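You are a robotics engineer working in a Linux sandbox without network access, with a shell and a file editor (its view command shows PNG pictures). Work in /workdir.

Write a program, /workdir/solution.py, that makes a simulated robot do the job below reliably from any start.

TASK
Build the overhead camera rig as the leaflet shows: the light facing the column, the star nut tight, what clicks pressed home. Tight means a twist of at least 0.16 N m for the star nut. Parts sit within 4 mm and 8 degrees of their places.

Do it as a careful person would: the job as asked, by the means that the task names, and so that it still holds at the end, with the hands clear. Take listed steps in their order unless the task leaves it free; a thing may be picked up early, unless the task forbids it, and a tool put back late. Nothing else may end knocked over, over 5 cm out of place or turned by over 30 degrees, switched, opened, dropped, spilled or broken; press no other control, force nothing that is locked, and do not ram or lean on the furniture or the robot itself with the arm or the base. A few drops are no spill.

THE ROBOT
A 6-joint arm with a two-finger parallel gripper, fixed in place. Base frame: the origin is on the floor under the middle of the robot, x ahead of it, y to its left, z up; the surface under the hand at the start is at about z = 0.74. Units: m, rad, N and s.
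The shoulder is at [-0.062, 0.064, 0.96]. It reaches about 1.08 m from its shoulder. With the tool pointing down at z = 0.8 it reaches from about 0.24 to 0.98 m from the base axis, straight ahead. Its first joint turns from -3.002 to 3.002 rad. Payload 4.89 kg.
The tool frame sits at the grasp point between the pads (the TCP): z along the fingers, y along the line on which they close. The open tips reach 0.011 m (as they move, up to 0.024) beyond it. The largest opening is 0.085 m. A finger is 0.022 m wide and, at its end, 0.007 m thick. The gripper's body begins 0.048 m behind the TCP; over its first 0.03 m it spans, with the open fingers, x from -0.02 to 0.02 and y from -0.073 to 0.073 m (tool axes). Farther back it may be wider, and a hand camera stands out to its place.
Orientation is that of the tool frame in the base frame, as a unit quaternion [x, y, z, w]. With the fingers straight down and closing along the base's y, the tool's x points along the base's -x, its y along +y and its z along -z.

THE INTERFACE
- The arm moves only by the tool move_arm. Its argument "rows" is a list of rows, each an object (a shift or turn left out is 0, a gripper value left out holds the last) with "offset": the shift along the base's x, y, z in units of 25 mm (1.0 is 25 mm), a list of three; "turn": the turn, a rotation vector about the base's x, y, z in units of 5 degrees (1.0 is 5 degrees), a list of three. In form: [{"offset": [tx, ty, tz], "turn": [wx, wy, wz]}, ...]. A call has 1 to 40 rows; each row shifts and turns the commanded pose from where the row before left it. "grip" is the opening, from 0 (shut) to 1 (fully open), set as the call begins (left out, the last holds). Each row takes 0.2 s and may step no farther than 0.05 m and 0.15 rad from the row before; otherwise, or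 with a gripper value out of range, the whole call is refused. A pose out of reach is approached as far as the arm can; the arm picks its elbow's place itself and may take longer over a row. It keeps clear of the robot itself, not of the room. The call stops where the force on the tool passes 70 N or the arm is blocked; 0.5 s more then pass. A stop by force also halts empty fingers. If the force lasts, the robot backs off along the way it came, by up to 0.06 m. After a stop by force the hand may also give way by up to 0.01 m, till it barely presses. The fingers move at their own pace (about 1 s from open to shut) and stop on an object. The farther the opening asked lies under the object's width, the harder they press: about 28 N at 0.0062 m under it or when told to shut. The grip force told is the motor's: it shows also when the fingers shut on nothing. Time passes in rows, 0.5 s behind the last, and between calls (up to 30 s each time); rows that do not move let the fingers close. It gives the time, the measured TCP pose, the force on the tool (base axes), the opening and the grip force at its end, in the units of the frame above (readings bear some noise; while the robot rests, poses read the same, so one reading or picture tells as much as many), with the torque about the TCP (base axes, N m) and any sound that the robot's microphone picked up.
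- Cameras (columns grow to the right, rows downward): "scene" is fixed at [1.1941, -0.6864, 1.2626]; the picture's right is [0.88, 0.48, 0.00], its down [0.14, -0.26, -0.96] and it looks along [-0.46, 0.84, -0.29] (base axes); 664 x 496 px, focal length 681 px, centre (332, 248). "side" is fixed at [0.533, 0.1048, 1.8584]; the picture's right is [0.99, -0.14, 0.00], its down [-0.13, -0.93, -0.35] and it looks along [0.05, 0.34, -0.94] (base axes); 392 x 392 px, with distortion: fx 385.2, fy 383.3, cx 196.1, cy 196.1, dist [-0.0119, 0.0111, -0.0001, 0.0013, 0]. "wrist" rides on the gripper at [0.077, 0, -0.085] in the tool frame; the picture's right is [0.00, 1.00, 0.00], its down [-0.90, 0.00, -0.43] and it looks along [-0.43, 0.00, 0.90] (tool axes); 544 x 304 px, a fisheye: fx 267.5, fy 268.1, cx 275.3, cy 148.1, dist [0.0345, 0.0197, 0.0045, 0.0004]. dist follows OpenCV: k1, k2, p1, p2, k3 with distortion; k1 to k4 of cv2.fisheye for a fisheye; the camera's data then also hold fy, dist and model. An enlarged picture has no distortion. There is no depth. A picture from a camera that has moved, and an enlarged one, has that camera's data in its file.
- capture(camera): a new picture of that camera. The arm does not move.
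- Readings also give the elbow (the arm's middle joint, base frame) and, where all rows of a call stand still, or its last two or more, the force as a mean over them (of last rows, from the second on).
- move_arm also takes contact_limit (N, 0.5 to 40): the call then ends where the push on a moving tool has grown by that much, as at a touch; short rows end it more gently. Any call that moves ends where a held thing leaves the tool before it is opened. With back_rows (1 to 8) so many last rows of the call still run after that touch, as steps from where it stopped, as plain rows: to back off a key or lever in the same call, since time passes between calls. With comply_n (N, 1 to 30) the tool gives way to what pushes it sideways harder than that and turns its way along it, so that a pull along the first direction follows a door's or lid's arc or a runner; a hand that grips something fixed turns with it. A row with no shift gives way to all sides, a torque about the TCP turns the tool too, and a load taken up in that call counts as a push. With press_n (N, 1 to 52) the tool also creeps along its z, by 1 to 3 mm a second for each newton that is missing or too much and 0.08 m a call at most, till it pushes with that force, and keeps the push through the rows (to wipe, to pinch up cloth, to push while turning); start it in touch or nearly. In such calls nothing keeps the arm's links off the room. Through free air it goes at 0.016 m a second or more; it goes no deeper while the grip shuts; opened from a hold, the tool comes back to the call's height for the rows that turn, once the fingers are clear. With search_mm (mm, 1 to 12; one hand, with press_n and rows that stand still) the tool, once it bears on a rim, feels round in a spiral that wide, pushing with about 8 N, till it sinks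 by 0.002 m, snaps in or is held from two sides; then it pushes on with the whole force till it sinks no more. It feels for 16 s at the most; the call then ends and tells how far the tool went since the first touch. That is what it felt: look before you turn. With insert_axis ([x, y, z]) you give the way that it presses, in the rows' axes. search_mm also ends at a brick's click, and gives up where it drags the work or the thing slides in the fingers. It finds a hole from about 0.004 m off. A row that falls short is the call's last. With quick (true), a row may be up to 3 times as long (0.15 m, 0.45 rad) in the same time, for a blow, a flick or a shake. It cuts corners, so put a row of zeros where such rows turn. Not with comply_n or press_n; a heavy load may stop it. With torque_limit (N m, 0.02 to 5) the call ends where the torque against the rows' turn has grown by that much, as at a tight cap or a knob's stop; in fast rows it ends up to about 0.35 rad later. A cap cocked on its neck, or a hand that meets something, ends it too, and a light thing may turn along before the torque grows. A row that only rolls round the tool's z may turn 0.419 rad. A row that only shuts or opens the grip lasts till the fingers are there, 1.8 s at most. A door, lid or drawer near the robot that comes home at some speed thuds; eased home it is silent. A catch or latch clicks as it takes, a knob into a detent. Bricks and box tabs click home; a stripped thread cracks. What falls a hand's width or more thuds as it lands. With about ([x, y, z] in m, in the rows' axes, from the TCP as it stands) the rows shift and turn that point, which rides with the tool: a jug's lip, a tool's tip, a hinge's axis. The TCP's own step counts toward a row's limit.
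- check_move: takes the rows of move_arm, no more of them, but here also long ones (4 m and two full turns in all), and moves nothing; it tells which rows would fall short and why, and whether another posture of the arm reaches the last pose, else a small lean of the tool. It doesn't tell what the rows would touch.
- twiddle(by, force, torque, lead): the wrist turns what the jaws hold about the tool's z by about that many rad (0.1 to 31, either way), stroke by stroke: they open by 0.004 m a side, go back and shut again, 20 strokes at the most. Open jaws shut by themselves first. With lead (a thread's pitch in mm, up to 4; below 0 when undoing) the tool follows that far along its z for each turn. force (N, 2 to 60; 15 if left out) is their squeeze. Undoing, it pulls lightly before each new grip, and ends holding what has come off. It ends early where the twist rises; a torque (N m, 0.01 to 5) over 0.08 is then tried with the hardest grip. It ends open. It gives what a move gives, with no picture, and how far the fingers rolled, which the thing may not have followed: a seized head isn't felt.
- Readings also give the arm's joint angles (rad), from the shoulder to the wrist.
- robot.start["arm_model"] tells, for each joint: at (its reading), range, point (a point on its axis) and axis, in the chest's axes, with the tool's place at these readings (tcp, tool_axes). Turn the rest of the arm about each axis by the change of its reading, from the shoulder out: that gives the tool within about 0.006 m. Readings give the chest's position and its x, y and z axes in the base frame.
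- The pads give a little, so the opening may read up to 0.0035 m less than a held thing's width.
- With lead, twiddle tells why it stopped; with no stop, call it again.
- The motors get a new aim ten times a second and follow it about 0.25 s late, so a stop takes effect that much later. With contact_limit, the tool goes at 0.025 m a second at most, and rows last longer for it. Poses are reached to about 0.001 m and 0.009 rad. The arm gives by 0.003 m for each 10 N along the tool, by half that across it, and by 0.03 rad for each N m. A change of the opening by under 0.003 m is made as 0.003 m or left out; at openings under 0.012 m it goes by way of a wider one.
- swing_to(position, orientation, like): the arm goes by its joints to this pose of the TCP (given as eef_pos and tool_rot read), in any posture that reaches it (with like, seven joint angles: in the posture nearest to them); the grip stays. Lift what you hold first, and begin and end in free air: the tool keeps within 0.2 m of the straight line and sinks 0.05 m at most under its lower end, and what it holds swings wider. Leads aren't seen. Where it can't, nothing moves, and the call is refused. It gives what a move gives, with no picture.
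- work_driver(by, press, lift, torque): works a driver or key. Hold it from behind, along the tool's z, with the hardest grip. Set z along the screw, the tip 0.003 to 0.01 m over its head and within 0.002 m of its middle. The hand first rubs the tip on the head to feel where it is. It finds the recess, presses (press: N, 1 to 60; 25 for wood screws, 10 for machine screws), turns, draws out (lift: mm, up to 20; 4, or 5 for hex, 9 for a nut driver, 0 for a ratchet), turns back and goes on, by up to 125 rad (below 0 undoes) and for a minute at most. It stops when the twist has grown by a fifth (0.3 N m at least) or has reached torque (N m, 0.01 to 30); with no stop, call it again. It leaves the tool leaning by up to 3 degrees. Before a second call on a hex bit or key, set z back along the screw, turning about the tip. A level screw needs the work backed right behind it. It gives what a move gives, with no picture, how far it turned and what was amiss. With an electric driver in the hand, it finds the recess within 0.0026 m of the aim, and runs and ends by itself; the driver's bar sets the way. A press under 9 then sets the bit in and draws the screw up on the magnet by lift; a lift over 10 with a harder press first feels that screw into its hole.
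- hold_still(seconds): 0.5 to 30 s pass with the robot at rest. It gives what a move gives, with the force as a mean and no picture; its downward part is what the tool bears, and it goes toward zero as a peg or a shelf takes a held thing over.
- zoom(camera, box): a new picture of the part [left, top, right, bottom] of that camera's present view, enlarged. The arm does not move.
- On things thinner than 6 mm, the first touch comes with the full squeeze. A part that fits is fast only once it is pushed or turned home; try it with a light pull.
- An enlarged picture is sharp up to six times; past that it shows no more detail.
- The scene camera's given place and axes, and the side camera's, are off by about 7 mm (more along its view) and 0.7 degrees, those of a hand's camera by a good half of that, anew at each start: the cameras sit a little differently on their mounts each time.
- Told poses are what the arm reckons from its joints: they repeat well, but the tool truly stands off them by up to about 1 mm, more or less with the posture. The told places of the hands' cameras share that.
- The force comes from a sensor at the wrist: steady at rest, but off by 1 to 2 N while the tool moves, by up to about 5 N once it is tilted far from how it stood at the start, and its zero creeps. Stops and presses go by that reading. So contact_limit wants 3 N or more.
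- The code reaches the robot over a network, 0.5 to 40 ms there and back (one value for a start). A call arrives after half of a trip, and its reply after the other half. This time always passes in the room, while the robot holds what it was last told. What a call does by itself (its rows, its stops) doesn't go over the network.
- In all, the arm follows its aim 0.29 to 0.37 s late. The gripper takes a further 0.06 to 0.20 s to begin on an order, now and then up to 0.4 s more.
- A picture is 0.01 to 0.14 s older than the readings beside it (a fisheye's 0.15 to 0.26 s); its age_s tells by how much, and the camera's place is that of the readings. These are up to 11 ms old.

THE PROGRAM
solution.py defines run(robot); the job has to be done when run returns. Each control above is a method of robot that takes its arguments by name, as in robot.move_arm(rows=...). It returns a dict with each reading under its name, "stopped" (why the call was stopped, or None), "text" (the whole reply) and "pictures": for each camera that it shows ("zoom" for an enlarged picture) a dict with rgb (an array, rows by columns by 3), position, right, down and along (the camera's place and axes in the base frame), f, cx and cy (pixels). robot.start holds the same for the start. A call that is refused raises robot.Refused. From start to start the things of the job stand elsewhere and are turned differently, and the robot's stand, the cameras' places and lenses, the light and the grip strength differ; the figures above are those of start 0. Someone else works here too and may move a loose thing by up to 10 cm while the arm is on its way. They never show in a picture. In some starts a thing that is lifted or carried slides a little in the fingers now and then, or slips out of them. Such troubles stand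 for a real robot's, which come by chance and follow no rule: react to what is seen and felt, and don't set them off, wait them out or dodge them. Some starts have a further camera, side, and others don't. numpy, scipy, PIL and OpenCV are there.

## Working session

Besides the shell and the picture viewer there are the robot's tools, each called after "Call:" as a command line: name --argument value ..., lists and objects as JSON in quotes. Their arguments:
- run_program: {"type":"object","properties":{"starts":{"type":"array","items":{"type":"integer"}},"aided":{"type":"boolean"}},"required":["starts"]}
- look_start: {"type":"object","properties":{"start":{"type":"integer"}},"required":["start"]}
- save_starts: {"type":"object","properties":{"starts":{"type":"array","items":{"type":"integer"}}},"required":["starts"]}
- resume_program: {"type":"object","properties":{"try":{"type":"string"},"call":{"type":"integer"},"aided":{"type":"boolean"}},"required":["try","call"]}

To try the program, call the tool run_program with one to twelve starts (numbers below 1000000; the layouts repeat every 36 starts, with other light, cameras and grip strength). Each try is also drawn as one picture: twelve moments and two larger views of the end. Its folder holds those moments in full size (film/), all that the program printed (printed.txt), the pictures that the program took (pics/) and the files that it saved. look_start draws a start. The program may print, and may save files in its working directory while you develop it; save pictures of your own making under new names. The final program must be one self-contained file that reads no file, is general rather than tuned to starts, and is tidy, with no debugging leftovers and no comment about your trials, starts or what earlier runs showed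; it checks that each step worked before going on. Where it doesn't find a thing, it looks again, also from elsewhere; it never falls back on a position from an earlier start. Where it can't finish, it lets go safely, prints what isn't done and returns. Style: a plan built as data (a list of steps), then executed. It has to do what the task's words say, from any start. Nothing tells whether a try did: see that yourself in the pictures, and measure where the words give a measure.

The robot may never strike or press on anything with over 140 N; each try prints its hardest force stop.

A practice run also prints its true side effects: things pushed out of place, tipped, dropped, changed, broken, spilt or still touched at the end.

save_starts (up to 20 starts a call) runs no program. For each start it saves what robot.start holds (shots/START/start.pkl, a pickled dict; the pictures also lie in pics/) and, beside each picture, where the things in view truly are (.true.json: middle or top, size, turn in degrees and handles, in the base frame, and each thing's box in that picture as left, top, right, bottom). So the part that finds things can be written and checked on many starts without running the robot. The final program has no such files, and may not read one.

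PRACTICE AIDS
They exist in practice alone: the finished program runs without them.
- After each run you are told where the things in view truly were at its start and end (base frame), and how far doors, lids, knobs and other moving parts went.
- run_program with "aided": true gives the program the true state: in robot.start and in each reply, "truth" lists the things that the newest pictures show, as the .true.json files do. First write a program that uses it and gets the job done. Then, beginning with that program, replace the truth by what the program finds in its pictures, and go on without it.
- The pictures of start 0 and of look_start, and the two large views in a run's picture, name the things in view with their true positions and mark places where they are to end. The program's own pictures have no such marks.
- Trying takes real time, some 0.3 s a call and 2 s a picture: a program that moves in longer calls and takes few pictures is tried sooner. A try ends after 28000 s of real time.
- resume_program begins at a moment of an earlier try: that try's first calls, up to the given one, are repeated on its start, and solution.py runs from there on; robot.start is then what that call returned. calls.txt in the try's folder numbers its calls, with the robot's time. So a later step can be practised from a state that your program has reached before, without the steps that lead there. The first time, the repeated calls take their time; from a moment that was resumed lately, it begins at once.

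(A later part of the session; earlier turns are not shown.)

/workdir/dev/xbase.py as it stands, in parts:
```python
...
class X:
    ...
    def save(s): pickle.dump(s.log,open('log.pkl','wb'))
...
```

Call:
run_program --starts '[31,32,33,34,35]'

```text
start 31: the program ran to its end; ended at 1381 s after 729 calls; force stops 0; side effects: none; picture: runs/052_start31/film.png
truly, at the start (base frame, m): slate stand middle [0.518, 0.561, 0.762], turned -41.0 degrees; red boom middle [0.229, 0.688, 0.775], turned -45.0 degrees; counterweight middle [0.388, 0.687, 0.762], turned -25.0 degrees; small camera middle [0.595, 0.255, 0.779], turned -74.0 degrees; black column middle [0.308, 0.836, 0.806], turned -45.0 degrees; silver column middle [0.378, 0.765, 0.798], turned -45.0 degrees; star nut middle [0.351, 0.525, 0.75], turned -169.0 degrees; battery pack middle [0.807, 0.227, 0.756], turned 33.0 degrees; microphone middle [0.446, 0.423, 0.751], turned 143.0 degrees; foam windscreen middle [0.686, 0.183, 0.768], turned 174.0 degrees; video light middle [0.84, 0.355, 0.755], turned 20.0 degrees; camera board middle [0.698, 0.304, 0.748], turned -46.0 degrees
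truly, at the end (base frame, m): slate stand middle [0.509, 0.527, 0.762], turned -55.0 degrees; red boom middle [0.475, 0.577, 0.945], turned -53.0 degrees; counterweight middle [0.416, 0.657, 0.948], turned -34.0 degrees; small camera middle [0.526, 0.509, 0.937], turned -54.0 degrees; black column middle [0.454, 0.605, 0.816], turned -53.0 degrees; silver column middle [0.454, 0.605, 0.904], turned -53.0 degrees; star nut middle [0.455, 0.605, 0.949], turned -164.0 degrees; battery pack middle [0.526, 0.508, 0.974], turned -54.0 degrees; microphone middle [0.489, 0.558, 0.961], turned -121.0 degrees; foam windscreen middle [0.49, 0.557, 0.992], turned -145.0 degrees; video light middle [0.609, 0.482, 0.801], turned -55.0 degrees; leaflet middle [0.593, 0.644, 1.05], turned -45.0 degrees; camera board middle [0.698, 0.304, 0.748], turned -46.0 degrees
setback: the hand was stopped: stopped in row 6: the held thing left the tool; the commanded pose is now the measured one

start 32: the program ran to its end; ended at 1358 s after 735 calls; force stops 0; side effects: none; picture: runs/052_start32/film.png
truly, at the start (base frame, m): slate stand middle [0.59, 0.388, 0.762], turned -45.0 degrees; red boom middle [0.295, 0.538, 0.775], turned -51.0 degrees; counterweight middle [0.478, 0.295, 0.754], turned 117.0 degrees; small camera middle [0.874, -0.001, 0.771], turned 42.0 degrees; black column middle [0.388, 0.678, 0.806], turned -51.0 degrees; silver column middle [0.451, 0.6, 0.798], turned -51.0 degrees; star nut middle [0.373, 0.75, 0.758], turned 118.0 degrees; battery pack middle [0.838, 0.137, 0.759], turned -15.0 degrees; microphone middle [0.686, 0.039, 0.751], turned -87.0 degrees; foam windscreen middle [0.945, 0.184, 0.765], turned 81.0 degrees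; video light middle [0.713, 0.228, 0.758], turned 150.0 degrees; leaflet middle [0.699, 0.468, 1.05], turned -45.0 degrees; camera board middle [0.796, 0.14, 0.748], turned -45.0 degrees
truly, at the end (base frame, m): slate stand middle [0.586, 0.364, 0.762], turned -55.0 degrees; red boom middle [0.551, 0.415, 0.945], turned -55.0 degrees; counterweight middle [0.495, 0.496, 0.948], turned 167.0 degrees; small camera middle [0.6, 0.344, 0.937], turned 124.0 degrees; black column middle [0.531, 0.443, 0.816], turned -55.0 degrees; silver column middle [0.532, 0.442, 0.904], turned -55.0 degrees; star nut middle [0.532, 0.442, 0.949], turned -167.0 degrees; battery pack middle [0.6, 0.343, 0.974], turned -56.0 degrees; microphone middle [0.565, 0.395, 0.961], turned -158.0 degrees; foam windscreen middle [0.565, 0.394, 0.992], turned -157.0 degrees; video light middle [0.685, 0.317, 0.801], turned -54.0 degrees; leaflet middle [0.699, 0.468, 1.05], turned -45.0 degrees

start 33: the program ran to its end; ended at 1805 s after 895 calls; force stops 0; side effects: none; picture: runs/052_start33/film.png
truly, at the start (base frame, m): slate stand middle [0.526, 0.422, 0.762], turned -54.0 degrees; red boom middle [0.164, 0.548, 0.775], turned 145.0 degrees; counterweight middle [0.347, 0.736, 0.754], turned 42.0 degrees; small camera middle [0.751, 0.19, 0.779], turned -61.0 degrees; black column middle [0.284, 0.695, 0.806], turned -45.0 degrees; silver column middle [0.354, 0.624, 0.798], turned -45.0 degrees; star nut middle [0.202, 0.697, 0.758], turned -102.0 degrees; battery pack middle [0.445, 0.272, 0.751], turned 25.0 degrees; microphone middle [0.757, 0.32, 0.751], turned -50.0 degrees; foam windscreen middle [0.712, 0.033, 0.768], turned -115.0 degrees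; video light middle [0.777, 0.061, 0.755], turned -40.0 degrees; leaflet middle [0.593, 0.503, 1.05], turned -45.0 degrees; column board middle [0.262, 0.603, 0.748], turned -45.0 degrees
truly, at the end (base frame, m): slate stand middle [0.507, 0.408, 0.762], turned -64.0 degrees; red boom middle [0.48, 0.463, 0.945], turned -63.0 degrees; counterweight middle [0.436, 0.551, 0.948], turned 5.0 degrees; small camera middle [0.52, 0.386, 0.937], turned -62.0 degrees; black column middle [0.465, 0.493, 0.816], turned 117.0 degrees; silver column middle [0.465, 0.493, 0.904], turned 27.0 degrees; star nut middle [0.465, 0.493, 0.949], turned -116.0 degrees; battery pack middle [0.52, 0.385, 0.974], turned 117.0 degrees; microphone middle [0.491, 0.442, 0.961], turned -119.0 degrees; foam windscreen middle [0.492, 0.441, 0.992], turned -74.0 degrees; video light middle [0.599, 0.348, 0.801], turned -63.0 degrees; leaflet middle [0.593, 0.503, 1.05], turned -45.0 degrees; camera board middle [0.689, 0.162, 0.748], turned -40.0 degrees
setback: the black column has left the fingers

start 34: the program ran to its end; ended at 1703 s after 926 calls; force stops 0; side effects: none; picture: runs/052_start34/film.png
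truly, at the start (base frame, m): slate stand middle [0.558, 0.482, 0.762], turned 131.0 degrees; red boom middle [0.264, 0.61, 0.775], turned -44.0 degrees; counterweight middle [0.276, 0.798, 0.762], turned 78.0 degrees; small camera middle [0.641, 0.27, 0.779], turned -72.0 degrees; black column middle [0.339, 0.76, 0.806], turned -44.0 degrees; silver column middle [0.411, 0.691, 0.798], turned -44.0 degrees; star nut middle [0.346, 0.879, 0.75], turned 156.0 degrees; battery pack middle [0.872, 0.329, 0.759], turned 33.0 degrees; microphone middle [0.751, 0.414, 0.759], turned 115.0 degrees; foam windscreen middle [0.935, 0.223, 0.76], turned 16.0 degrees; video light middle [0.805, 0.307, 0.758], turned 68.0 degrees; leaflet middle [0.664, 0.573, 1.05], turned -45.0 degrees
truly, at the end (base frame, m): slate stand middle [0.558, 0.481, 0.762], turned 130.0 degrees; red boom middle [0.597, 0.434, 0.945], turned 131.0 degrees; counterweight middle [0.661, 0.359, 0.948], turned -22.0 degrees; small camera middle [0.541, 0.499, 0.937], turned 131.0 degrees; black column middle [0.619, 0.409, 0.816], turned -50.0 degrees; silver column middle [0.619, 0.409, 0.904], turned -49.0 degrees; star nut middle [0.619, 0.409, 0.949], turned 138.0 degrees; battery pack middle [0.54, 0.5, 0.974], turned 131.0 degrees; microphone middle [0.581, 0.452, 0.961], turned -73.0 degrees; foam windscreen middle [0.581, 0.453, 0.992], turned 44.0 degrees; video light middle [0.454, 0.519, 0.801], turned 131.0 degrees; lemon oil bottle middle [0.909, -0.128, 0.806], turned -45.0 degrees; chilli oil bottle middle [0.969, -0.068, 0.806], turned -45.0 degrees; camera board middle [0.766, 0.276, 0.748], turned -49.0 degrees; dome nut middle [0.849, -0.188, 0.758], turned -45.0 degrees
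setback: the silver column has slid in the fingers
setback: the silver column does not sit
setback: the camera has left the fingers
setback: the camera has left the fingers
setback: the light has slid in the fingers

start 35: the program ran to its end; ended at 1459 s after 753 calls; force stops 0; side effects: none; picture: runs/052_start35/film.png
truly, at the start (base frame, m): slate stand middle [0.648, 0.472, 0.762], turned -45.0 degrees; red boom middle [0.336, 0.661, 0.775], turned 128.0 degrees; counterweight middle [0.519, 0.601, 0.762], turned -31.0 degrees; small camera middle [1.044, 0.227, 0.771], turned 17.0 degrees; black column middle [0.481, 0.777, 0.806], turned -46.0 degrees; silver column middle [0.551, 0.705, 0.798], turned -46.0 degrees; star nut middle [0.515, 0.412, 0.75], turned -60.0 degrees; battery pack middle [0.873, 0.284, 0.759], turned -71.0 degrees; microphone middle [0.797, 0.422, 0.751], turned 137.0 degrees; foam windscreen middle [0.921, 0.146, 0.765], turned 42.0 degrees; video light middle [0.941, 0.33, 0.755], turned 20.0 degrees
truly, at the end (base frame, m): slate stand middle [0.626, 0.458, 0.762], turned -54.0 degrees; red boom middle [0.59, 0.507, 0.945], turned -54.0 degrees; counterweight middle [0.532, 0.588, 0.948], turned -23.0 degrees; small camera middle [0.64, 0.438, 0.937], turned 126.0 degrees; black column middle [0.57, 0.535, 0.816], turned -54.0 degrees; silver column middle [0.57, 0.535, 0.904], turned -54.0 degrees; star nut middle [0.57, 0.535, 0.949], turned 15.0 degrees; battery pack middle [0.641, 0.437, 0.975], turned -55.0 degrees; microphone middle [0.604, 0.488, 0.961], turned 63.0 degrees; foam windscreen middle [0.605, 0.487, 0.992], turned 19.0 degrees; video light middle [0.727, 0.414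, 0.801], turned -53.0 degrees; column board middle [0.459, 0.686, 0.748], turned -46.0 degrees; leaflet middle [0.735, 0.573, 1.05], turned -45.0 degrees
setback: the microphone is still in the way of the stand
```

```bash
cd /workdir; cat > /tmp/ends.py <<'E'
import numpy as np
N='stand boom weight camera black silver nut battery mic foam light'.split()
E={26:[(.536,.436,.762,29),(.483,.407,.945,30),(.397,.358,.948,0),(.557,.45,.937,-150),(.453,.39,.816,-60),(.453,.39,.904,-60),(.453,.39,.949,0),(.558,.451,.974,30),(.503,.419,.961,0),(.504,.42,.992,0),(.593,.53,.801,29)],
27:[(.7,.052,.762,-85),(.696,.113,.945,-82),(.683,.21,.948,0),(.707,.028,.937,98),(.691,.146,.816,-173),(.691,.146,.904,-83),(.691,.146,.949,0),(.707,.027,.974,97),(.699,.089,.961,0),(.699,.088,.992,0),(.764,-.038,.801,-85)],
28:[(.685,-.233,.762,-101),(.698,-.174,.945,-100),(.715,-.077,.948,0),(.684,-.258,.937,81),(.704,-.14,.816,-100),(.704,-.14,.904,-100),(.704,-.14,.949,0),(.684,-.259,.974,80),(.694,-.197,.961,0),(.694,-.198,.992,0),(.72,-.338,.801,-102)],
29:[(.53,.5,.762,-56),(.497,.551,.945,-54),(.439,.632,.948,0),(.546,.482,.937,126),(.477,.579,.816,-56),(.477,.579,.904,-55),(.477,.579,.949,0),(.547,.481,.974,125),(.511,.532,.961,0),(.511,.531,.992,0),(.629,.453,.802,-56)],
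30:[(.5,.513,.762,-48),(.458,.558,.945,-50),(.395,.634,.949,0),(.513,.492,.937,-51),(.437,.584,.816,-140),(.437,.585,.904,-50),(.437,.585,.949,0),(.514,.492,.975,-51),(.474,.54,.961,0),(.474,.539,.992,0),(.605,.479,.801,-48)],
31:[(.509,.527,.762,-55),(.475,.577,.945,-53),(.416,.657,.948,0),(.526,.509,.937,-54),(.454,.605,.816,-53),(.454,.605,.904,-53),(.455,.605,.949,0),(.526,.508,.974,-54),(.489,.558,.961,0),(.49,.557,.992,0),(.609,.482,.801,-55)],
32:[(.586,.364,.762,-55),(.551,.415,.945,-55),(.495,.496,.948,0),(.6,.344,.937,124),(.531,.443,.816,-55),(.532,.442,.904,-55),(.532,.442,.949,0),(.6,.343,.974,-56),(.565,.395,.961,0),(.565,.394,.992,0),(.685,.317,.801,-54)],
33:[(.507,.408,.762,-64),(.48,.463,.945,-63),(.436,.551,.948,0),(.52,.386,.937,-62),(.465,.493,.816,117),(.465,.493,.904,27),(.465,.493,.949,0),(.52,.385,.974,117),(.491,.442,.961,0),(.492,.441,.992,0),(.599,.348,.801,-63)],
34:[(.558,.481,.762,130),(.597,.434,.945,131),(.661,.359,.948,0),(.541,.499,.937,131),(.619,.409,.816,-50),(.619,.409,.904,-49),(.619,.409,.949,0),(.54,.5,.974,131),(.581,.452,.961,0),(.581,.453,.992,0),(.454,.519,.801,131)],
35:[(.626,.458,.762,-54),(.59,.507,.945,-54),(.532,.588,.948,0),(.64,.438,.937,126),(.57,.535,.816,-54),(.57,.535,.904,-54),(.57,.535,.949,0),(.641,.437,.975,-55),(.604,.488,.961,0),(.605,.487,.992,0),(.727,.414,.801,-53)]}
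print('   ',*[n.ljust(13) for n in N[1:]])
for s,v in E.items():
    v=np.array(v);a=np.radians(v[0,3]);R=np.array([[np.cos(a),np.sin(a)],[-np.sin(a),np.cos(a)]])
    print(s,*['%4.0f,%3.0f,%3.0f '%(*(R@(p[:2]-v[0,:2])*1e3),(p[2]-.762)*1e3) for p in v[1:]],'boom yaw',v[1,3]-v[0,3],'light',v[10,3]-v[0,3])
E
python3 /tmp/ends.py
python3 - <<'E'
from PIL import Image
import glob
ims=[]
for d in sorted(glob.glob('/workdir/runs/05[12]_*'),key=lambda d:d[-2:]):
    f=sorted(glob.glob(d+'/film/11_*'))[0];ims.append(Image.open(f).convert('RGB'));print(f,ims[-1].size)
W,H=500,374
m=Image.new('RGB',(W*4,H*3))
for i,im in enumerate(ims): m.paste(im.resize((W,H)),(i%4*W,i//4*H))
m.save('/tmp/m.png')
E
cmp solution.py runs/052_start35/solution.py && echo same
```

```text
    boom          weight        camera        black         silver        nut           battery       mic           foam          light        
26  -60,  0,183  -159, -1,186    25,  2,175   -95,  0, 54   -95,  0,142   -95,  0,187    27,  2,212   -37,  1,199   -36,  2,230    95, 55, 39  boom yaw 1.0 light 0.0
27  -61,  1,183  -159, -3,186    25,  5,175   -94, -1, 54   -94, -1,142   -94, -1,187    26,  5,212   -37,  2,199   -36,  2,230    95, 56, 39  boom yaw 3.0 light 0.0
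28  -60,  2,183  -159, -0,186    25,  4,175   -95,  1, 54   -95,  1,142   -95,  1,187    26,  4,212   -37,  2,199   -36,  2,230    96, 54, 39  boom yaw 1.0 light -1.0
29  -61,  1,183  -160, -2,186    24,  3,175   -95,  0, 54   -95,  0,142   -95,  0,187    25,  3,212   -37,  2,199   -36,  2,230    94, 56, 40  boom yaw 2.0 light 0.0
30  -62, -1,183  -160,  3,187    24, -4,175   -95,  1, 54   -96,  1,142   -96,  1,187    25, -4,213   -37, -1,199   -37, -2,230    96, 55, 39  boom yaw -2.0 light 0.0
31  -60,  1,183  -160, -2,186    24,  4,175   -95, -0, 54   -95, -0,142   -95,  1,187    25,  3,212   -37,  1,199   -35,  2,230    94, 56, 39  boom yaw 2.0 light 0.0
32  -62,  1,183  -160,  1,186    24, -0,175   -96,  0, 54   -95,  1,142   -95,  1,187    25, -1,212   -37,  1,199   -37,  0,230    95, 54, 39  boom yaw 0.0 light 1.0
33  -61, -0,183  -160, -1,186    25,  2,175   -95, -0, 54   -95, -0,142   -95, -0,187    26,  2,212   -38,  1,199   -36,  1,230    94, 56, 39  boom yaw 1.0 light 1.0
34  -61,  0,183  -160, -0,186    25,  1,175   -94, -0, 54   -94, -0,142   -94, -0,187    26,  2,212   -37,  1,199   -36,  0,230    96, 55, 39  boom yaw 1.0 light 1.0
35  -61, -0,183  -160,  0,186    24, -0,175   -95, -0, 54   -95, -0,142   -95, -0,187    26, -0,213   -37, -0,199   -36,  0,230    95, 56, 39  boom yaw 0.0 light 1.0
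/workdir/runs/051_start26/film/11_1295s.png (640, 400)
/workdir/runs/051_start27/film/11_1480s.png (640, 400)
/workdir/runs/051_start28/film/11_1235s.png (640, 400)
/workdir/runs/051_start29/film/11_1232s.png (640, 400)
/workdir/runs/051_start30/film/11_1926s.png (640, 400)
/workdir/runs/052_start31/film/11_1381s.png (640, 400)
/workdir/runs/052_start32/film/11_1358s.png (640, 400)
/workdir/runs/052_start33/film/11_1805s.png (640, 400)
/workdir/runs/052_start34/film/11_1703s.png (640, 400)
/workdir/runs/052_start35/film/11_1459s.png (640, 400)
same
```

View /tmp/m.png

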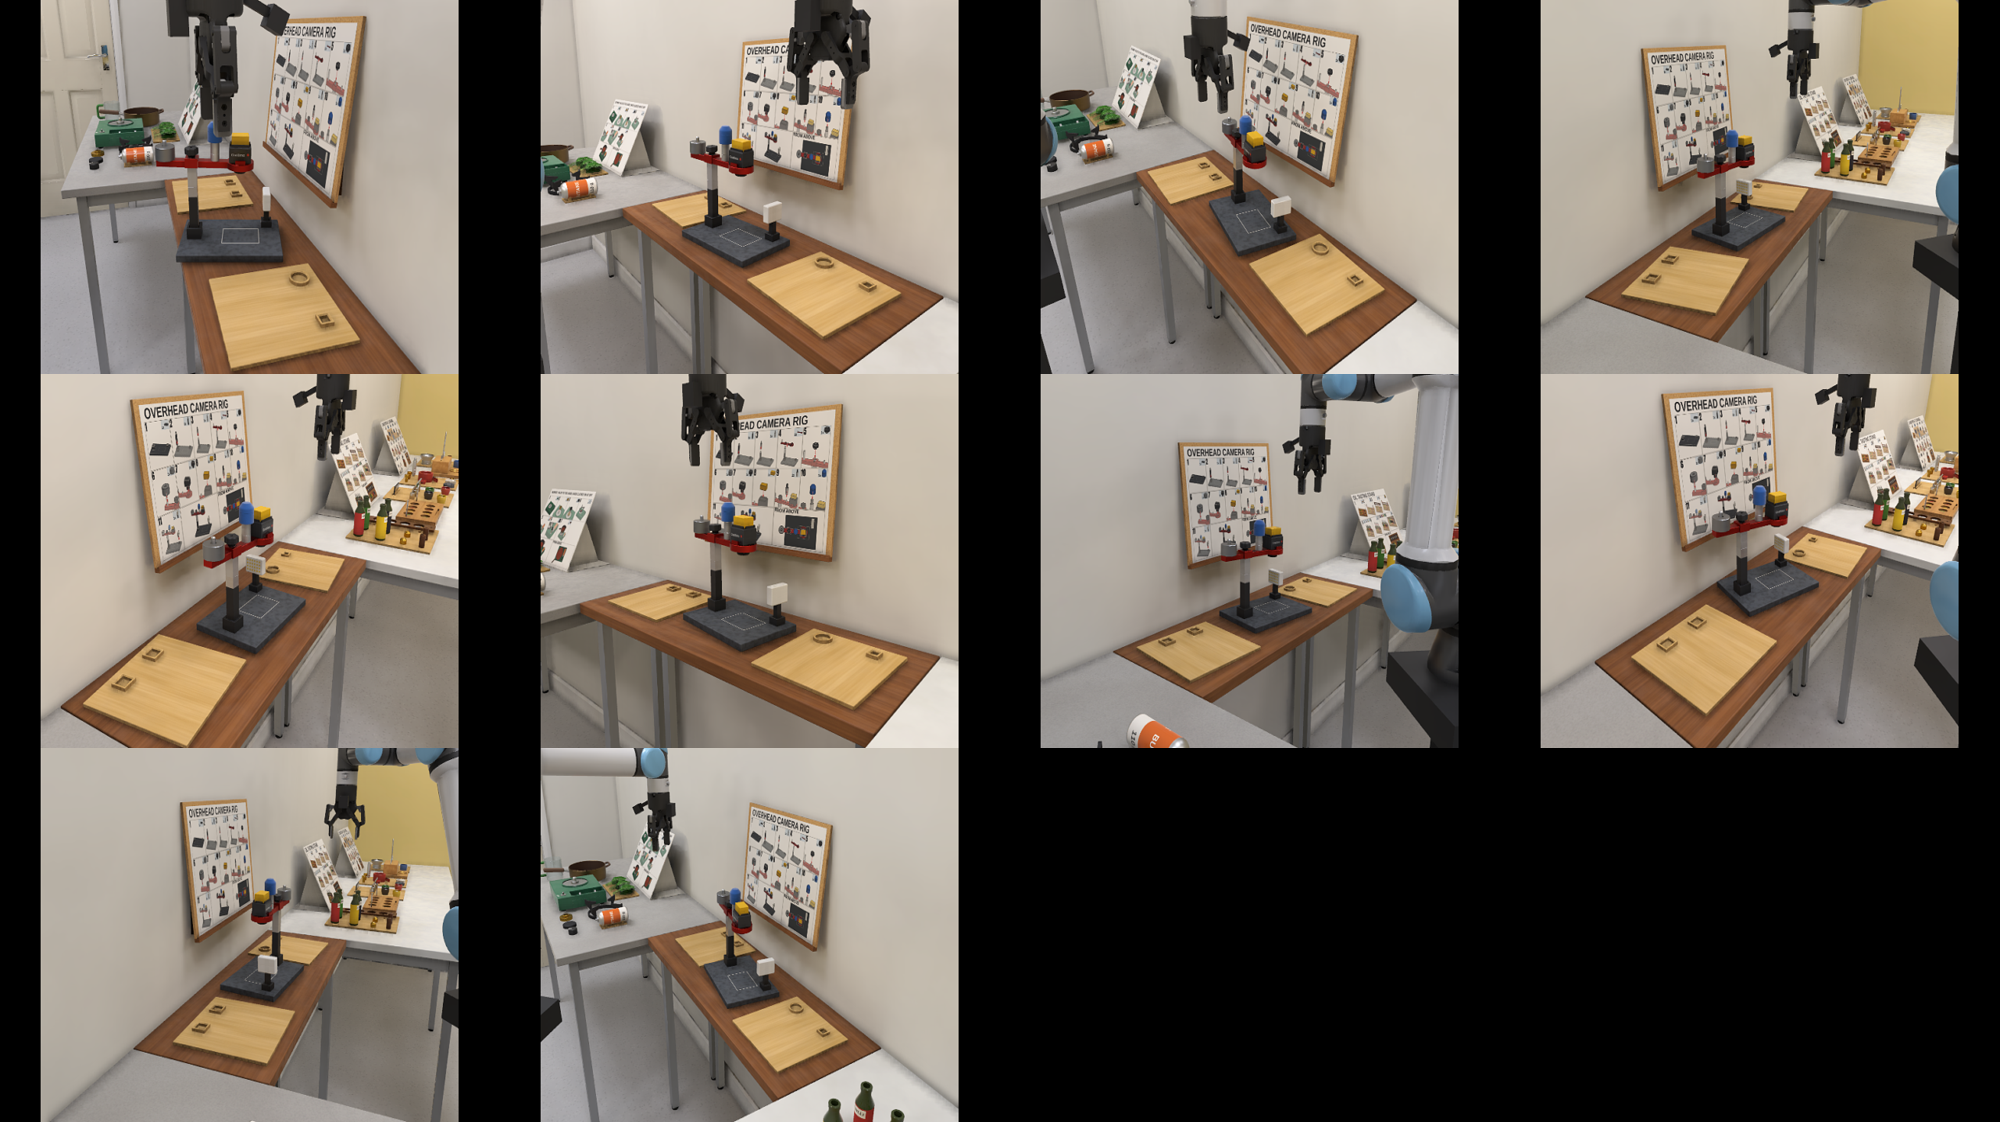

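```bash
cd /workdir; wc -l dev/[a-j]_*.py; cat dev/h_plan.py
```

```text
    84 dev/a_geo.py
    99 dev/b_arm.py
   169 dev/c_shape.py
   195 dev/d_parts.py
   356 dev/e_vision.py
   302 dev/f_motion.py
   202 dev/g_bench.py
   186 dev/h_plan.py
   252 dev/i_eyes.py
   555 dev/j_job.py
  2400 total


# ---------------------------------------------------------------- the plan

# at: where the part's origin ends on the part that takes it (mm); depth: how far it goes in (mm); weight: the part's (N);
# force: the hardest push (N); lean: of that push toward the column (rad); clicks: it is heard going home; twist: N m
Step = namedtuple('Step', 'part onto at depth weight force lean clicks twist', defaults=[0, False, 0])
PLAN = [
    Step(BLACK_COLUMN, STAND, at=(-95, 0, 18), depth=26, weight=1.2, force=36, clicks=True),
    Step(SILVER_COLUMN, BLACK_COLUMN, at=(0, 0, 95), depth=21, weight=1.0, force=36, clicks=True),
    Step(BOOM, SILVER_COLUMN, at=(0, 0, 65), depth=35, weight=1.6, force=14),
    Step(NUT, SILVER_COLUMN, at=(0, 0, 85), depth=15, weight=0.2, force=36, twist=0.28),
    Step(WEIGHT, BOOM, at=(-66, 0, 14), depth=40, weight=3.9, force=10),
    Step(CAMERA, BOOM, at=(120, 0, -10.5), depth=24.5, weight=1.6, force=8),
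    Step(BATTERY, CAMERA, at=(0, 0, 58.5), depth=5, weight=0.5, force=34, lean=0.36, clicks=True),
    Step(MICROPHONE, BOOM, at=(57, 0, 14), depth=13, weight=0.8, force=34, clicks=True),
    Step(WINDSCREEN, MICROPHONE, at=(0, 0, 40), depth=20, weight=0.1, force=14, clicks=True),
    Step(LIGHT, STAND, at=(95, 55, 18), depth=16, weight=0.6, force=36, clicks=True),
]
STEP_FOR = {step.part: step for step in PLAN}
HOVER, PITCH, THREAD = 0.01, 1 * MM, 7.4 * MM
REGRASP, HOPELESS = 2.0, 20.0  # costs
PLAY = np.radians(3.2)  # how far the boom can turn on the column
WHEELBASE = 0.3  # drawn by a socket, the stand turns about a point this far from it
Pull = namedtuple('Pull', 'way costs swept blockers')  # the stand's poses, its holds' costs, what it sweeps, parts in its way
Transfer = namedtuple('Transfer', 'cost hold width back stopover')  # stopover: where to set the part down, if not at its seat


def unfit(step):
    """Infinite for the holds with which the step cannot be done; what is screwed on has to be held along its axis."""
    holds = holds_of(step.part)
    return np.where(holds.firm & ((holds.poses[:, 2, 2] < -0.99) | (not step.twist)), 0, np.inf)


def seat_costs(hand, bench, step):
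    """The cost of each hold for putting the step's part in place."""
    return unfit(step) + reach(hand, step.part, bench.seat(step), step.depth * MM + HOVER, bench.obstacles(step.part)).costs


def resting_costs(hand, bench, part, poses):
    """For each pose in which the part may be set down, the costs of the holds; it should not be left to roll."""
    world = bench.obstacles(part)
    costs = [reach(hand, part, T, LIFT, world).costs + 0.8 * (part.turns > 4 and abs(T[2, 2]) < 0.99) for T in poses]
    return np.reshape(costs, (len(poses), len(holds_of(part).costs)))


def plan_transfer(hand, bench, part, aside=False, keep_out=Solids(), whim=0.0):
    """How to take a part next: for its seat, directly or by stopovers; or to set it aside where it is handy when it is due."""
    holds, T, later = holds_of(part), bench.poses[part], bench.foreseen(STEP_FOR[part])
    here, final = reach(hand, part, T, LIFT, bench.obstacles(part)), seat_costs(hand, later, STEP_FOR[part])
    first = here.costs + whim * hand.rng.random(len(here.costs))
    totals, places = [first + (np.inf if aside else final)], [None]
    if first.min() < np.inf and totals[0].min() > min(first.min() + final.min(), 2) + REGRASP:
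        poses = list(bench.resting_places(part, part.rests, part.middle(T), keep_out))
        costs = resting_costs(hand, bench, part, poses)
        again = resting_costs(hand, later, part, poses) if aside else costs
        onward = (again + final).min(axis=1)
        hops = np.reshape([(again + row).min(axis=1) for row in again], (len(poses), len(poses))) + REGRASP
        for _ in range(3):
            onward = np.minimum(onward, (hops + onward).min(axis=1, initial=np.inf))
        onward = np.minimum(onward, HOPELESS) if aside else onward
        totals, places = totals + list(first + costs + onward[:, None] + REGRASP), places + poses
    place, k = np.unravel_index(np.argmin(totals), np.shape(totals))
    return Transfer(totals[place][k], here.poses[k], holds.widths[k], holds.backs[k], places[place])


def pick_cost(hand, bench, part, *without):
    """The cost of taking a part from where it lies, were these others not there."""
    return reach(hand, part, bench.poses[part], LIFT, bench.obstacles(part, *without)).costs.min()


def hemmed_in(hand, bench, step):
    """Whether the step's part is better freed early than when it is due and the rig stands in the way."""
    later = bench.foreseen(step)
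    waiting = min(plan_transfer(hand, later, step.part).cost, HOPELESS)
    return waiting > 9 and (pick_cost(hand, later, step.part) == np.inf
                            or plan_transfer(hand, bench, step.part, aside=True).cost < waiting - 2)


def blockers_of(hand, bench, part):
    """The neighbours, due after a part, that keep the fingers from it and can themselves be taken."""
    later = PLAN[PLAN.index(STEP_FOR[part]) + 1:]
    others = [step.part for step in later if step.part in bench.poses and step.part not in bench.rig]
    others.sort(key=lambda other: part.solids.at(bench.poses[part]).distance(carry(bench.poses[other], other.hull), 0.3).min())
    limit = min(pick_cost(hand, bench, part) - 1, 3)
    return [other for other in others[:3]
            if pick_cost(hand, bench, part, other) < limit and pick_cost(hand, bench, other) < np.inf]


def plan_hold(hand, bench, part, rise=0, extra=0):
    """How to take hold of a part that stays where it is, or nearly."""
    holds, here = holds_of(part), reach(hand, part, bench.poses[part], rise, bench.obstacles(part))
    k = np.argmin(here.costs + extra)
    if (here.costs + extra)[k] == np.inf:
        raise Setback(f'there is no way to take hold of the {part.name}')
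    return Transfer(here.costs[k], here.poses[k], holds.widths[k], holds.backs[k], None)


def plan_regrip(hand, bench, step):
    """How to take hold of a part that is in its seat, to go on with its step."""
    return plan_hold(hand, bench, step.part, 4 * MM, unfit(step))


def plan_drag(hand, bench, part):
    """How to draw a part with the finger tips to where it can be taken: the tool's pose on it and the shift, or None."""
    T, world = bench.poses[part], bench.obstacles(part)
    hull, middle, options = carry(T, part.hull), part.middle(T), []
    for shift in np.concatenate([spin(Z, np.arange(12) * np.pi / 6)[..., 0] * length for length in (0.04, 0.07, 0.11)]):
        gaps = world.distance(hull + 3 * MM * Z + np.linspace(0, shift, 8)[:, None]).min(axis=1)
        if gaps.min() > min(gaps[0], 0) - MM and carry(inv(bench.table), hull + shift)[:, 1].min() > -0.29:
            costs = np.sort(reach(hand, part, shifted(T, shift), LIFT, world).costs)
            if costs[0] < np.inf:
                options.append((np.minimum(costs[:8], 8).mean() + 15 * np.linalg.norm(shift), shift))
    tops = carry(T, part.skin[part.normals @ T[2, :3] > 0.85])
    tops = tops[np.argsort(np.linalg.norm((tops - middle)[:, :2], axis=1))][:60:4]
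    for _, shift in sorted(options, key=lambda option: option[0])[:6] if len(tops) else ():
        tools = np.concatenate([fingertips_on(top, [0, 15, 30, 45]) for top in tops])
        costs = (access(hand, shifted(tools, 7 * MM * Z), 0, 0, LIFT, bench.obstacles())
                 + access(hand, shifted(tools, shift + 7 * MM * Z), 0, 0, LIFT, world)
                 + 150 * np.repeat(np.linalg.norm((tops - middle)[:, :2], axis=1), len(tools) // len(tops)))
        way = np.linspace(0, shift, 6)
        way = np.r_[way, way[1:] - np.ptp(hull[:, 2]) * Z]  # the hand sinks if the finger tips slip off
        for tool in tools[np.argsort(costs)[:min(np.isfinite(costs).sum(), 60)]]:
            usable, q = hand.postures(pose(tool[:3, :3], tool[:3, 3] + way))
            if len(usable) == len(way) and hand.arm.gap(q, world).min() > -4 * MM:
                return tool, shift
    return None


def awkwardness(hand, bench, stand, wanted, bound):
    """How hard it would be with the stand at this pose to take the wanted parts and to seat the rest; infinite past the bound."""
    trial = copy(bench)
    trial.poses = dict(bench.poses)
    trial.move(STAND, stand)
    total = sum(min(pick_cost(hand, trial, part), HOPELESS) for part in wanted)
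    trial.table, trial.last_seen = bench.table @ pose(None, -6 * MM * Y), {}
    trial.poses = {part: T for part, T in trial.poses.items() if part in bench.rig + BOARDS}
    steps = [step for step in PLAN if step.part not in bench.rig]
    for step in steps:
        trial.poses[step.part] = seat = trial.seat(step) @ pose(spin(Z, PLAY * (step.part is BOOM)))
        way = np.concatenate([carry(shifted(seat, rise * Z), step.part.hull) for rise in (0, step.depth * MM + HOVER)])
        total += 6 * ramp(bench.room().distance(way).min(), 12 * MM, 0) ** 2
    for step in steps[::-1]:
        if total < bound:
            total += np.clip(seat_costs(hand, trial, step).min() - 1, 0, HOPELESS)
        del trial.poses[step.part]
    return total if total < bound else np.inf


def towed(start, socket, shift):
    """The poses through which the stand goes when it is drawn by a socket: it trails like a cart."""
    way = [start]
    for share in np.linspace(0, 1, 25)[1:]:
        rot = way[-1][:3, :3]
        rot = spin(Z, np.cross(unit(rot @ socket), shift / 24)[2] / WHEELBASE) @ rot
        way.append(pose(rot, carry(start, socket[None])[0] + share * shift - rot @ socket))
    return np.array(way)


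def plan_shift(hand, bench, urge, wanted):
    """The least pull on the stand that leaves room to build and to take the wanted parts, or None if none helps."""
    now, table = bench.poses[STAND], bench.table
    best, plan = awkwardness(hand, bench, now, wanted, np.inf) + urge, None
    picks = reach(hand, STAND, now, 0, bench.obstacles(STAND)).costs
    fixed = bench.room() + bench.things(without=LOOSE + [STAND])
    outline = STAND.points[STAND.points[:, 2] < 2 * MM][::3] + 5 * MM * Z
    for length, heading, step in product(np.arange(0.025, 0.16, 0.02), np.radians(np.arange(-210, 31, 30)), (PLAN[0], PLAN[-1])):
        socket = np.array(step.at) * (MM, MM, 0)
        way = towed(now, socket, length * table[:3, :3] @ spin(Z, heading) @ X)
        overhang = FRONT_EDGE - carry(inv(table) @ way[-1], outline)[:, 1].min()
        price = 1.5 + 12 * length + 40 * max(overhang + 0.01, 0)
        gaps = fixed.distance(carry(way[::3], outline)).min(axis=1)
        if price >= best or overhang > 0.04 or gaps.min() < min(gaps[0] - MM, 3 * MM):
            continue
        swept = sum((STAND.solids.at(T) for T in way[::3]), Solids())
        blockers = [part for part, T in bench.poses.items() if part in LOOSE and part not in bench.rig
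                    and swept.distance(carry(T, part.hull) - 4 * MM * Z).min() < (-2 if part in wanted else 4) * MM]
        if set(blockers) & set(wanted):
            continue
        onward = reach(hand, STAND, way[-1], 0, bench.obstacles(*bench.rig, *blockers)).costs
        onward[holds_of(STAND).poses[:, :3, 3] @ socket < 0] = np.inf
        price += REGRASP * len(blockers) + 0.15 * (picks + onward).min()
        total = price + awkwardness(hand, bench, way[-1], wanted, best - price) if price < best else np.inf
        if total < best:
            best, plan = total, Pull(way, onward, swept, blockers)
    return plan
```

```bash
cd /workdir; sed -n 1,330p dev/j_job.py
```

```text
# ---------------------------------------------------------------- doing the work

PAD_FRICTION, LIGHT_PULL, SQUASH = 0.75, 3.0, 4.8 * MM


class Builder:
    """Carries out the plan."""

    def __init__(self, robot):
        self.hand = hand = Hand(robot)
        pictures = robot.start['pictures']
        self.bench = Bench(find_table([pictures['scene'], pictures['wrist']], hand.arm.base).pose, hand.arm.base)
        self.scout, self.planned_for, self.fast = Scout(hand, self.bench), None, set()
        self.setbacks = self.detours = self.surveyed = self.reviews = 0
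        self.chances = dict.fromkeys(LOOSE, 3)  # how often each part may yet be handled ahead of its step

    def go(self, tool):
        """Travels to a tool pose."""
        goal = self.hand.arm.joints(tool)
        if self.hand.arm.slack(goal) < -0.03 or not self.hand.travel(goal, self.bench.obstacles(), self.bench.table):
            raise Setback('there is no free way')

    def opening_for(self, part, tool, width, back):
        """The widest useful opening with which the fingers pass freely to or from a hold."""
        way = shifted(np.tile(tool, (4, 1, 1)), -np.outer(np.linspace(0, back, 4), tool[:3, 2]))
        world = self.bench.obstacles(part)
        openings = np.minimum(width + 2 * (SIDE_GAP + np.arange(5) * MM), FULL_OPENING)
        gaps = [min(finger_gap(way, opening, world).min(), (opening - width) / 2 - 3 * MM) for opening in openings]
        return openings[np.argmax(gaps + 0.05 * openings)]

    def take(self, part, transfer, views):
        """Shuts the fingers on a part, after a last look at it."""
        hand, bench = self.hand, self.bench
        tool = bench.poses[part] @ transfer.hold
        opening = self.opening_for(part, tool, transfer.width, transfer.back)
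        hand.grip(opening)
        self.go(shifted(tool, -transfer.back * tool[:3, 2]))
        hand.rest()
        near = part.hull[np.linalg.norm(part.hull - transfer.hold[:3, 3], axis=1) < 0.1]
        view, hiders = hand.snap(carry(bench.poses[part], near)), bench.hiders(part)
        fit = refine(part, bench.poses[part], views + [view], hiders, FINE, leeway(3, 0.3 if part is STAND else 5))
        last = refine(part, fit.pose, [view], hiders, FINE[-1:])
        if last.quality < 0.3 - 0.02 * self.setbacks and last.shown > 25:
            raise Setback(f'the {part.name} has moved')
        bench.poses[part], tool = fit.pose, fit.pose @ transfer.hold
        hand.slide(shifted(tool, -(transfer.back - 0.008) * tool[:3, 2]), 0.05)
        hand.slide(tool, 0.02, contact_limit=6)
        if hand.stopped or not self.clasp(part, transfer.width):
            hand.grip(opening)
            hand.withdraw(transfer.back)
            raise Setback(f'the fingers did not get hold of the {part.name}')
        hand.load = Load(part, inv(hand.tool) @ bench.poses.pop(part), transfer.width if part.squashed else hand.width)
        self.scout.gauge_load()

    def clasp(self, part, width):
        """Shuts the fingers on a part of this width, lightly on a soft one; True if they hold it."""
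        hand = self.hand
        if not part.squashed:
            hand.grip(0)
            return hand.squeeze > 5 and abs(hand.width - width) < 4.5 * MM
        aim = width - SQUASH
        for most in (3.8, 3.8, 4.2, 5, np.inf):  # a harder squeeze narrows the foam's hole
            if hand.cradle(aim) and 1.5 < hand.squeeze < most:
                return True
            aim += np.clip(hand.squeeze - 2.7, -2, 2) * 0.3 * MM
            hand.grip(width + 2 * SIDE_GAP)
        return False

    def lift(self, height):
        """Raises the load; if it has slid far down the fingers, puts it back to take it anew."""
        hand, taken = self.hand, self.hand.load
        hand.feel_to(shifted(hand.tool, height * Z), limit=15)
        self.scout.check_load()
        sag = (taken.part.middle(hand.tool @ taken.grip) - taken.part.middle(hand.tool @ hand.load.grip))[2]
        if sag < -5 * MM:  # it cannot have risen: the picture misleads
            hand.load = taken
        elif sag > 8 * MM:
            hand.slide(shifted(hand.tool, (sag - height - 2 * MM) * Z), 0.01, contact_limit=3)
            hand.require_load()
            self.release()
            raise Setback(f'the {taken.part.name} has slid in the fingers')

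    def release(self):
        """Lets go of the load where it is and draws back."""
        hand, (part, grip, width) = self.hand, self.hand.load
        back = run_up(part, inv(grip), width)
        self.bench.poses[part], hand.load = hand.tool @ grip, None
        hand.grip(self.opening_for(part, hand.tool, width, back))
        hand.withdraw(back)

    def placement(self, T, rise):
        """Of the equal ways to bring the load down to pose T, the best one's cost and turn."""
        part, grip, width = self.hand.load
        tools, back = T @ part.symmetries @ inv(grip), run_up(part, inv(grip), width)
        costs = access(self.hand, tools, width, back, rise[2], self.bench.obstacles(), least=-1.5 * MM)
        return costs.min(), part.symmetries[costs.argmin()]

    def hover(self, T, rise, points=()):
        """Brings the load over a pose and measures it there; returns its turn and a view that shows the points, too."""
        hand = self.hand
        for _ in range(3):
            cost, symmetry = self.placement(T, rise)
            if cost == np.inf:
                break
            self.go(shifted(T, rise) @ symmetry @ inv(hand.load.grip))
            before, view = hand.load.grip, self.scout.check_load(points)
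            distance, angle = hand.load.part.differ(before, hand.load.grip)
            if distance < 4 * MM and angle < 0.08:
                return symmetry, view
        raise Setback(f'the {hand.load.part.name} cannot be put there as it is held')

    def set_down(self, T):
        """Stands the load at a pose on the table and lets go of it."""
        hand = self.hand
        symmetry, _ = self.hover(T, LIFT * Z)
        hand.settle_at(shifted(T, 8 * MM * Z) @ symmetry @ inv(hand.load.grip))
        hand.slide(shifted(hand.tool, -14 * MM * Z), 0.005, contact_limit=3)
        hand.require_load()
        self.release()

    def height(self, step):
        """How far the load is above its seat."""
        return (inv(self.bench.seat(step)) @ self.hand.tool @ self.hand.load.grip)[2, 3]

    def way_in(self, step):
        """The direction in which the step's part is pressed."""
        return self.bench.poses[STAND][:3, :3] @ spin(Y, step.lean) @ -Z

    def line_up(self, step):
        """Brings the load just over its seat, checking both on the way."""
        hand, bench, depth = self.hand, self.bench, step.depth * MM
        seat = bench.seat(step)
        mouth = carry(seat, grid([-0.02, 0.02], [-0.02, 0.02], [depth - 0.02, depth]))
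        symmetry, view = self.hover(seat, (depth + HOVER) * seat[:3, 2], mouth)
        hiders = bench.hiders(step.onto) + step.part.solids.at(hand.tool @ hand.load.grip)
        fit = refine(step.onto, bench.poses[step.onto], [view], hiders, FINE, leeway(0.7, 0.2))
        if fit.quality > 0.4:
            bench.move(step.onto, fit.pose)
        elif fit.quality < 0.12 and fit.shown > 60:
            raise Setback(f'the {step.onto.name} has moved')
        hand.settle_at(bench.seat(step) @ pose(None, (depth + 3 * MM) * Z) @ symmetry @ inv(hand.load.grip))

    def back_out(self, step):
        self.hand.slide(shifted(self.hand.tool, (step.depth * MM + HOVER - self.height(step)) * Z), 0.03)
        raise Setback(f'the {step.part.name} did not find its way in')

    def lower(self, step):
        """Feels the load down into its seat, searching for the opening if it meets the rim."""
        hand, down = self.hand, -self.bench.seat(step)[:3, 2]
        for attempt in range(4):
            entered = THREAD + 3 * MM if step.twist else np.clip(step.depth / 2, 4, 6 + attempt * step.clicks) * MM
            for height, speed in ((step.depth * MM - 7 * MM, 0.005), (-1.5 * MM, 0.01)):
                if self.height(step) > max(height, -1.5 * MM) + MM:
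                    hand.slide(shifted(hand.tool, (self.height(step) - height) * down), speed, contact_limit=4 + attempt)
                    if hand.stopped:
                        break
            hand.require_load()
            if self.height(step) < entered:
                return
            if attempt in (1, 2):
                hand.bear(down, 9, search_mm=4)
                hand.bear(down, 1)
        self.back_out(step)

    def slip_on(self, step):
        """Lowers a soft load bit by bit, as far as it goes while squeezed; where the rim tips it, moves over its mouth."""
        hand, up, before = self.hand, self.bench.seat(step)[:3, 2], self.hand.clicks
        for attempt in range(9):
            hand.slide(shifted(hand.tool, -min(self.height(step) + MM, 6.5 * MM) * up), 0.006, contact_limit=5)
            if hand.clicks > before:
                return
            self.scout.check_load()
            lean = (hand.tool @ hand.load.grip)[:3, 2] - up
            if self.height(step) < min(2.5 * attempt, step.depth - 4.5) * MM and np.linalg.norm(lean) < 0.15:
                return
            if np.linalg.norm(lean) > 0.07:
                hand.slide(shifted(hand.tool, -0.012 * lean), 0.005)
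        self.back_out(step)

    def press(self, step):
        """Pushes the load home as hard as the hold allows; True if something clicked."""
        hand, before = self.hand, self.hand.clicks
        if step.clicks or step.twist:
            hand.push(self.way_in(step), min(step.force, PAD_FRICTION * hand.squeeze), lambda: hand.clicks > before)
        elif self.height(step) > 1.5 * MM:
            hand.push(self.way_in(step), step.force, lambda: self.height(step) < 0)
        hand.require_load()
        hand.load = hand.load._replace(grip=inv(hand.tool) @ shifted(hand.tool @ hand.load.grip, max(-self.height(step), 0) * Z))
        return hand.clicks > before

    def touch(self, tool):
        """Feels the shut finger tips down onto something at a tool pose."""
        self.hand.grip(0)
        self.go(shifted(tool, LIFT * Z))
        self.hand.slide(shifted(tool, -4 * MM * Z), 0.01, contact_limit=4)

    def tamp(self, step):
        """Presses a part that stands in its seat with the shut finger tips."""
        hand, bench, before = self.hand, self.bench, self.hand.clicks
        top = carry(bench.poses[step.part], step.part.corners[:, 2].max() * Z[None])
        tools = fingertips_on(top, [0, 15, 30])
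        costs = access(hand, tools, 0, 0, LIFT, bench.obstacles(step.part)) + 3 * angle_between(tools[:, :3, 2], -Z)
        if costs.min() == np.inf:
            raise Setback(f'there is no way to press on the {step.part.name}')
        self.touch(tools[costs.argmin()])
        hand.push(self.way_in(step), step.force, lambda: hand.clicks > before)
        hand.slide(shifted(hand.tool, LIFT * Z), 0.05)

    def drag(self, part):
        """Draws a part that the fingers cannot get around to a freer place; False if there is no way to."""
        hand, bench = self.hand, self.bench
        plan = plan_drag(hand, bench, part) and self.scout.locate(part) and plan_drag(hand, bench, part)
        if not plan:
            return False
        tool, shift = plan
        self.touch(tool)
        force = 6 + 2 * STEP_FOR[part].weight
        hand.bear(-Z, force)
        start, legs = hand.tool, int(np.linalg.norm(shift) / 0.02)
        for _ in range(legs):
            hand.slide(shifted(hand.tool, shift / legs), 0.02, press_n=force, insert_axis=(-Z).tolist())
            if hand.stopped or (start - hand.tool)[2, 3] > 10 * MM:
                break
        bench.poses[part] = shifted(bench.poses[part], (hand.tool - start)[:3, 3] * (0.6, 0.6, 0))
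        hand.bear(-Z, 1, rows=8)
        hand.slide(shifted(hand.tool, LIFT * Z), 0.05)
        return True

    def secure(self):
        """Tries the column with a light pull at the nut; if a joint of it has let go, sets it upright and presses it home."""
        hand, bench, nut = self.hand, self.bench, STEP_FOR[NUT]
        weight = sum(step.weight for step in PLAN if step.part in bench.rig or bench.at_seat(step.part))
        for attempt in range(6):
            if not hand.load:
                views = self.scout.view_seat(nut)
                self.scout.sits(nut, views)
                self.take(NUT, plan_regrip(hand, bench, nut), views)
            if hand.tug(weight + LIGHT_PULL) and (hand.clicks >= 0 or attempt > 1):
                hand.pops, hand.clicks = 0, max(hand.clicks, 0)
                return
            held = hand.tool @ hand.load.grip
            hand.settle_at(pose(frame(Z, held[:3, 0]), (*bench.seat(PLAN[0])[:2, 3], held[2, 3])) @ inv(hand.load.grip))
            if not self.press(nut):
                self.release()
                self.tamp(nut)
        raise Setback('the column does not hold')

    def free_roll(self):
        """The range of the last joint within which the hand can turn where it is."""
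        hand = self.hand
        q = np.tile(hand.q, (121, 1))
        q[:, 5] = np.linspace(hand.arm.low[5] + 0.1, hand.arm.high[5] - 0.1, len(q))
        world = self.bench.obstacles(BOOM, SILVER_COLUMN)
        gaps = np.minimum(hand.arm.gap(q, world), finger_gap(hand.arm.tool(q), hand.load.width + 3 * SIDE_GAP, world))
        blocked = q[gaps < min(2 * MM, gaps[np.abs(q[:, 5] - hand.q[5]).argmin()] - MM), 5]
        return max([q[0, 5], *blocked[blocked < hand.q[5]] + 0.05]), min([q[-1, 5], *blocked[blocked > hand.q[5]] - 0.05])

    def unwind(self):
        """Takes the twist off the nut; if it has made a joint of the column let go, squares that up."""
        if self.hand.twist > 0.12:
            self.hand.roll(-0.025)
        if self.hand.pops:
            self.hand.roll(-PLAY, 0.012)

    def regrip(self, step, height):
        """Opens, turns back by whole points of the star, goes down to the nut's height and shuts again."""
        hand, point = self.hand, np.pi / 3
        self.unwind()
        if hand.pops:
            self.secure()
        back = np.floor((hand.q[5] - self.free_roll()[0]) / point) * point
        hand.grip(hand.load.width + 3 * SIDE_GAP)
        hand.roll(-back, 0.4, self.height(step) - height)
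        hand.grip(0)
        if abs(hand.width - hand.load.width) > 3 * MM:
            raise Setback('the fingers have lost the star nut')

    def screw(self, step):
        """Runs the held nut down, stroke by stroke, and tightens it."""
        hand, height = self.hand, self.height(step)
        for _ in range(60):
            if self.free_roll()[1] - hand.q[5] < 0.8:
                self.regrip(step, max(height, 0))
            start, end = hand.q[5], self.free_roll()[1]
            stroke = min(end - start, 5.2)
            if hand.twist < 0.07:
                hand.roll(stroke, 0.13, stroke / 2 / np.pi * PITCH, torque_limit=0.07)
            for creep in range(60):
                if hand.twist >= step.twist:
                    self.unwind()
                    return self.secure()
                if end - hand.q[5] < 0.03 or (creep > 8 and hand.twist < 0.07):
                    break
                hand.roll(0.025 if hand.twist > 0.15 else 0.05)
            height -= (hand.q[5] - start) / 2 / np.pi * PITCH
            if height < -THREAD:
                break
        raise Setback('the star nut does not get tight')

    def set_aside(self, part, keep_out=Solids()):
        """Moves a part to a free place; False if there is no way to."""
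        views = self.scout.locate(part)
        transfer = plan_transfer(self.hand, self.bench, part, True, keep_out, self.setbacks / 2)
        if transfer.cost == np.inf:
            return False
        self.take(part, transfer, views)
        self.lift(LIFT)
        self.set_down(transfer.stopover)
        return True

    def shift_stand(self, urge=0, wanted=()):
        """Draws the stand to where the rig is better built and these parts are better taken; False if it stays."""
        hand, bench = self.hand, self.bench
        pull = plan_shift(hand, bench, urge, wanted)
        if pull is None:
            return False
        for part in pull.blockers:
            if not self.set_aside(part, pull.swept):
                self.clear_for(part)
                raise Setback(f'the {part.name} is still in the way of the stand')
        self.take(STAND, plan_hold(hand, bench, STAND, extra=pull.costs), [])
        hand.follow(pull.way[1:] @ inv(pull.way[0]) @ hand.tool, contact_limit=35)
        self.release()
        bench.poses[STAND], moved = pull.way[0], bench.poses[STAND]
        bench.move(STAND, moved)
        self.scout.measure_stand()
        return True
```

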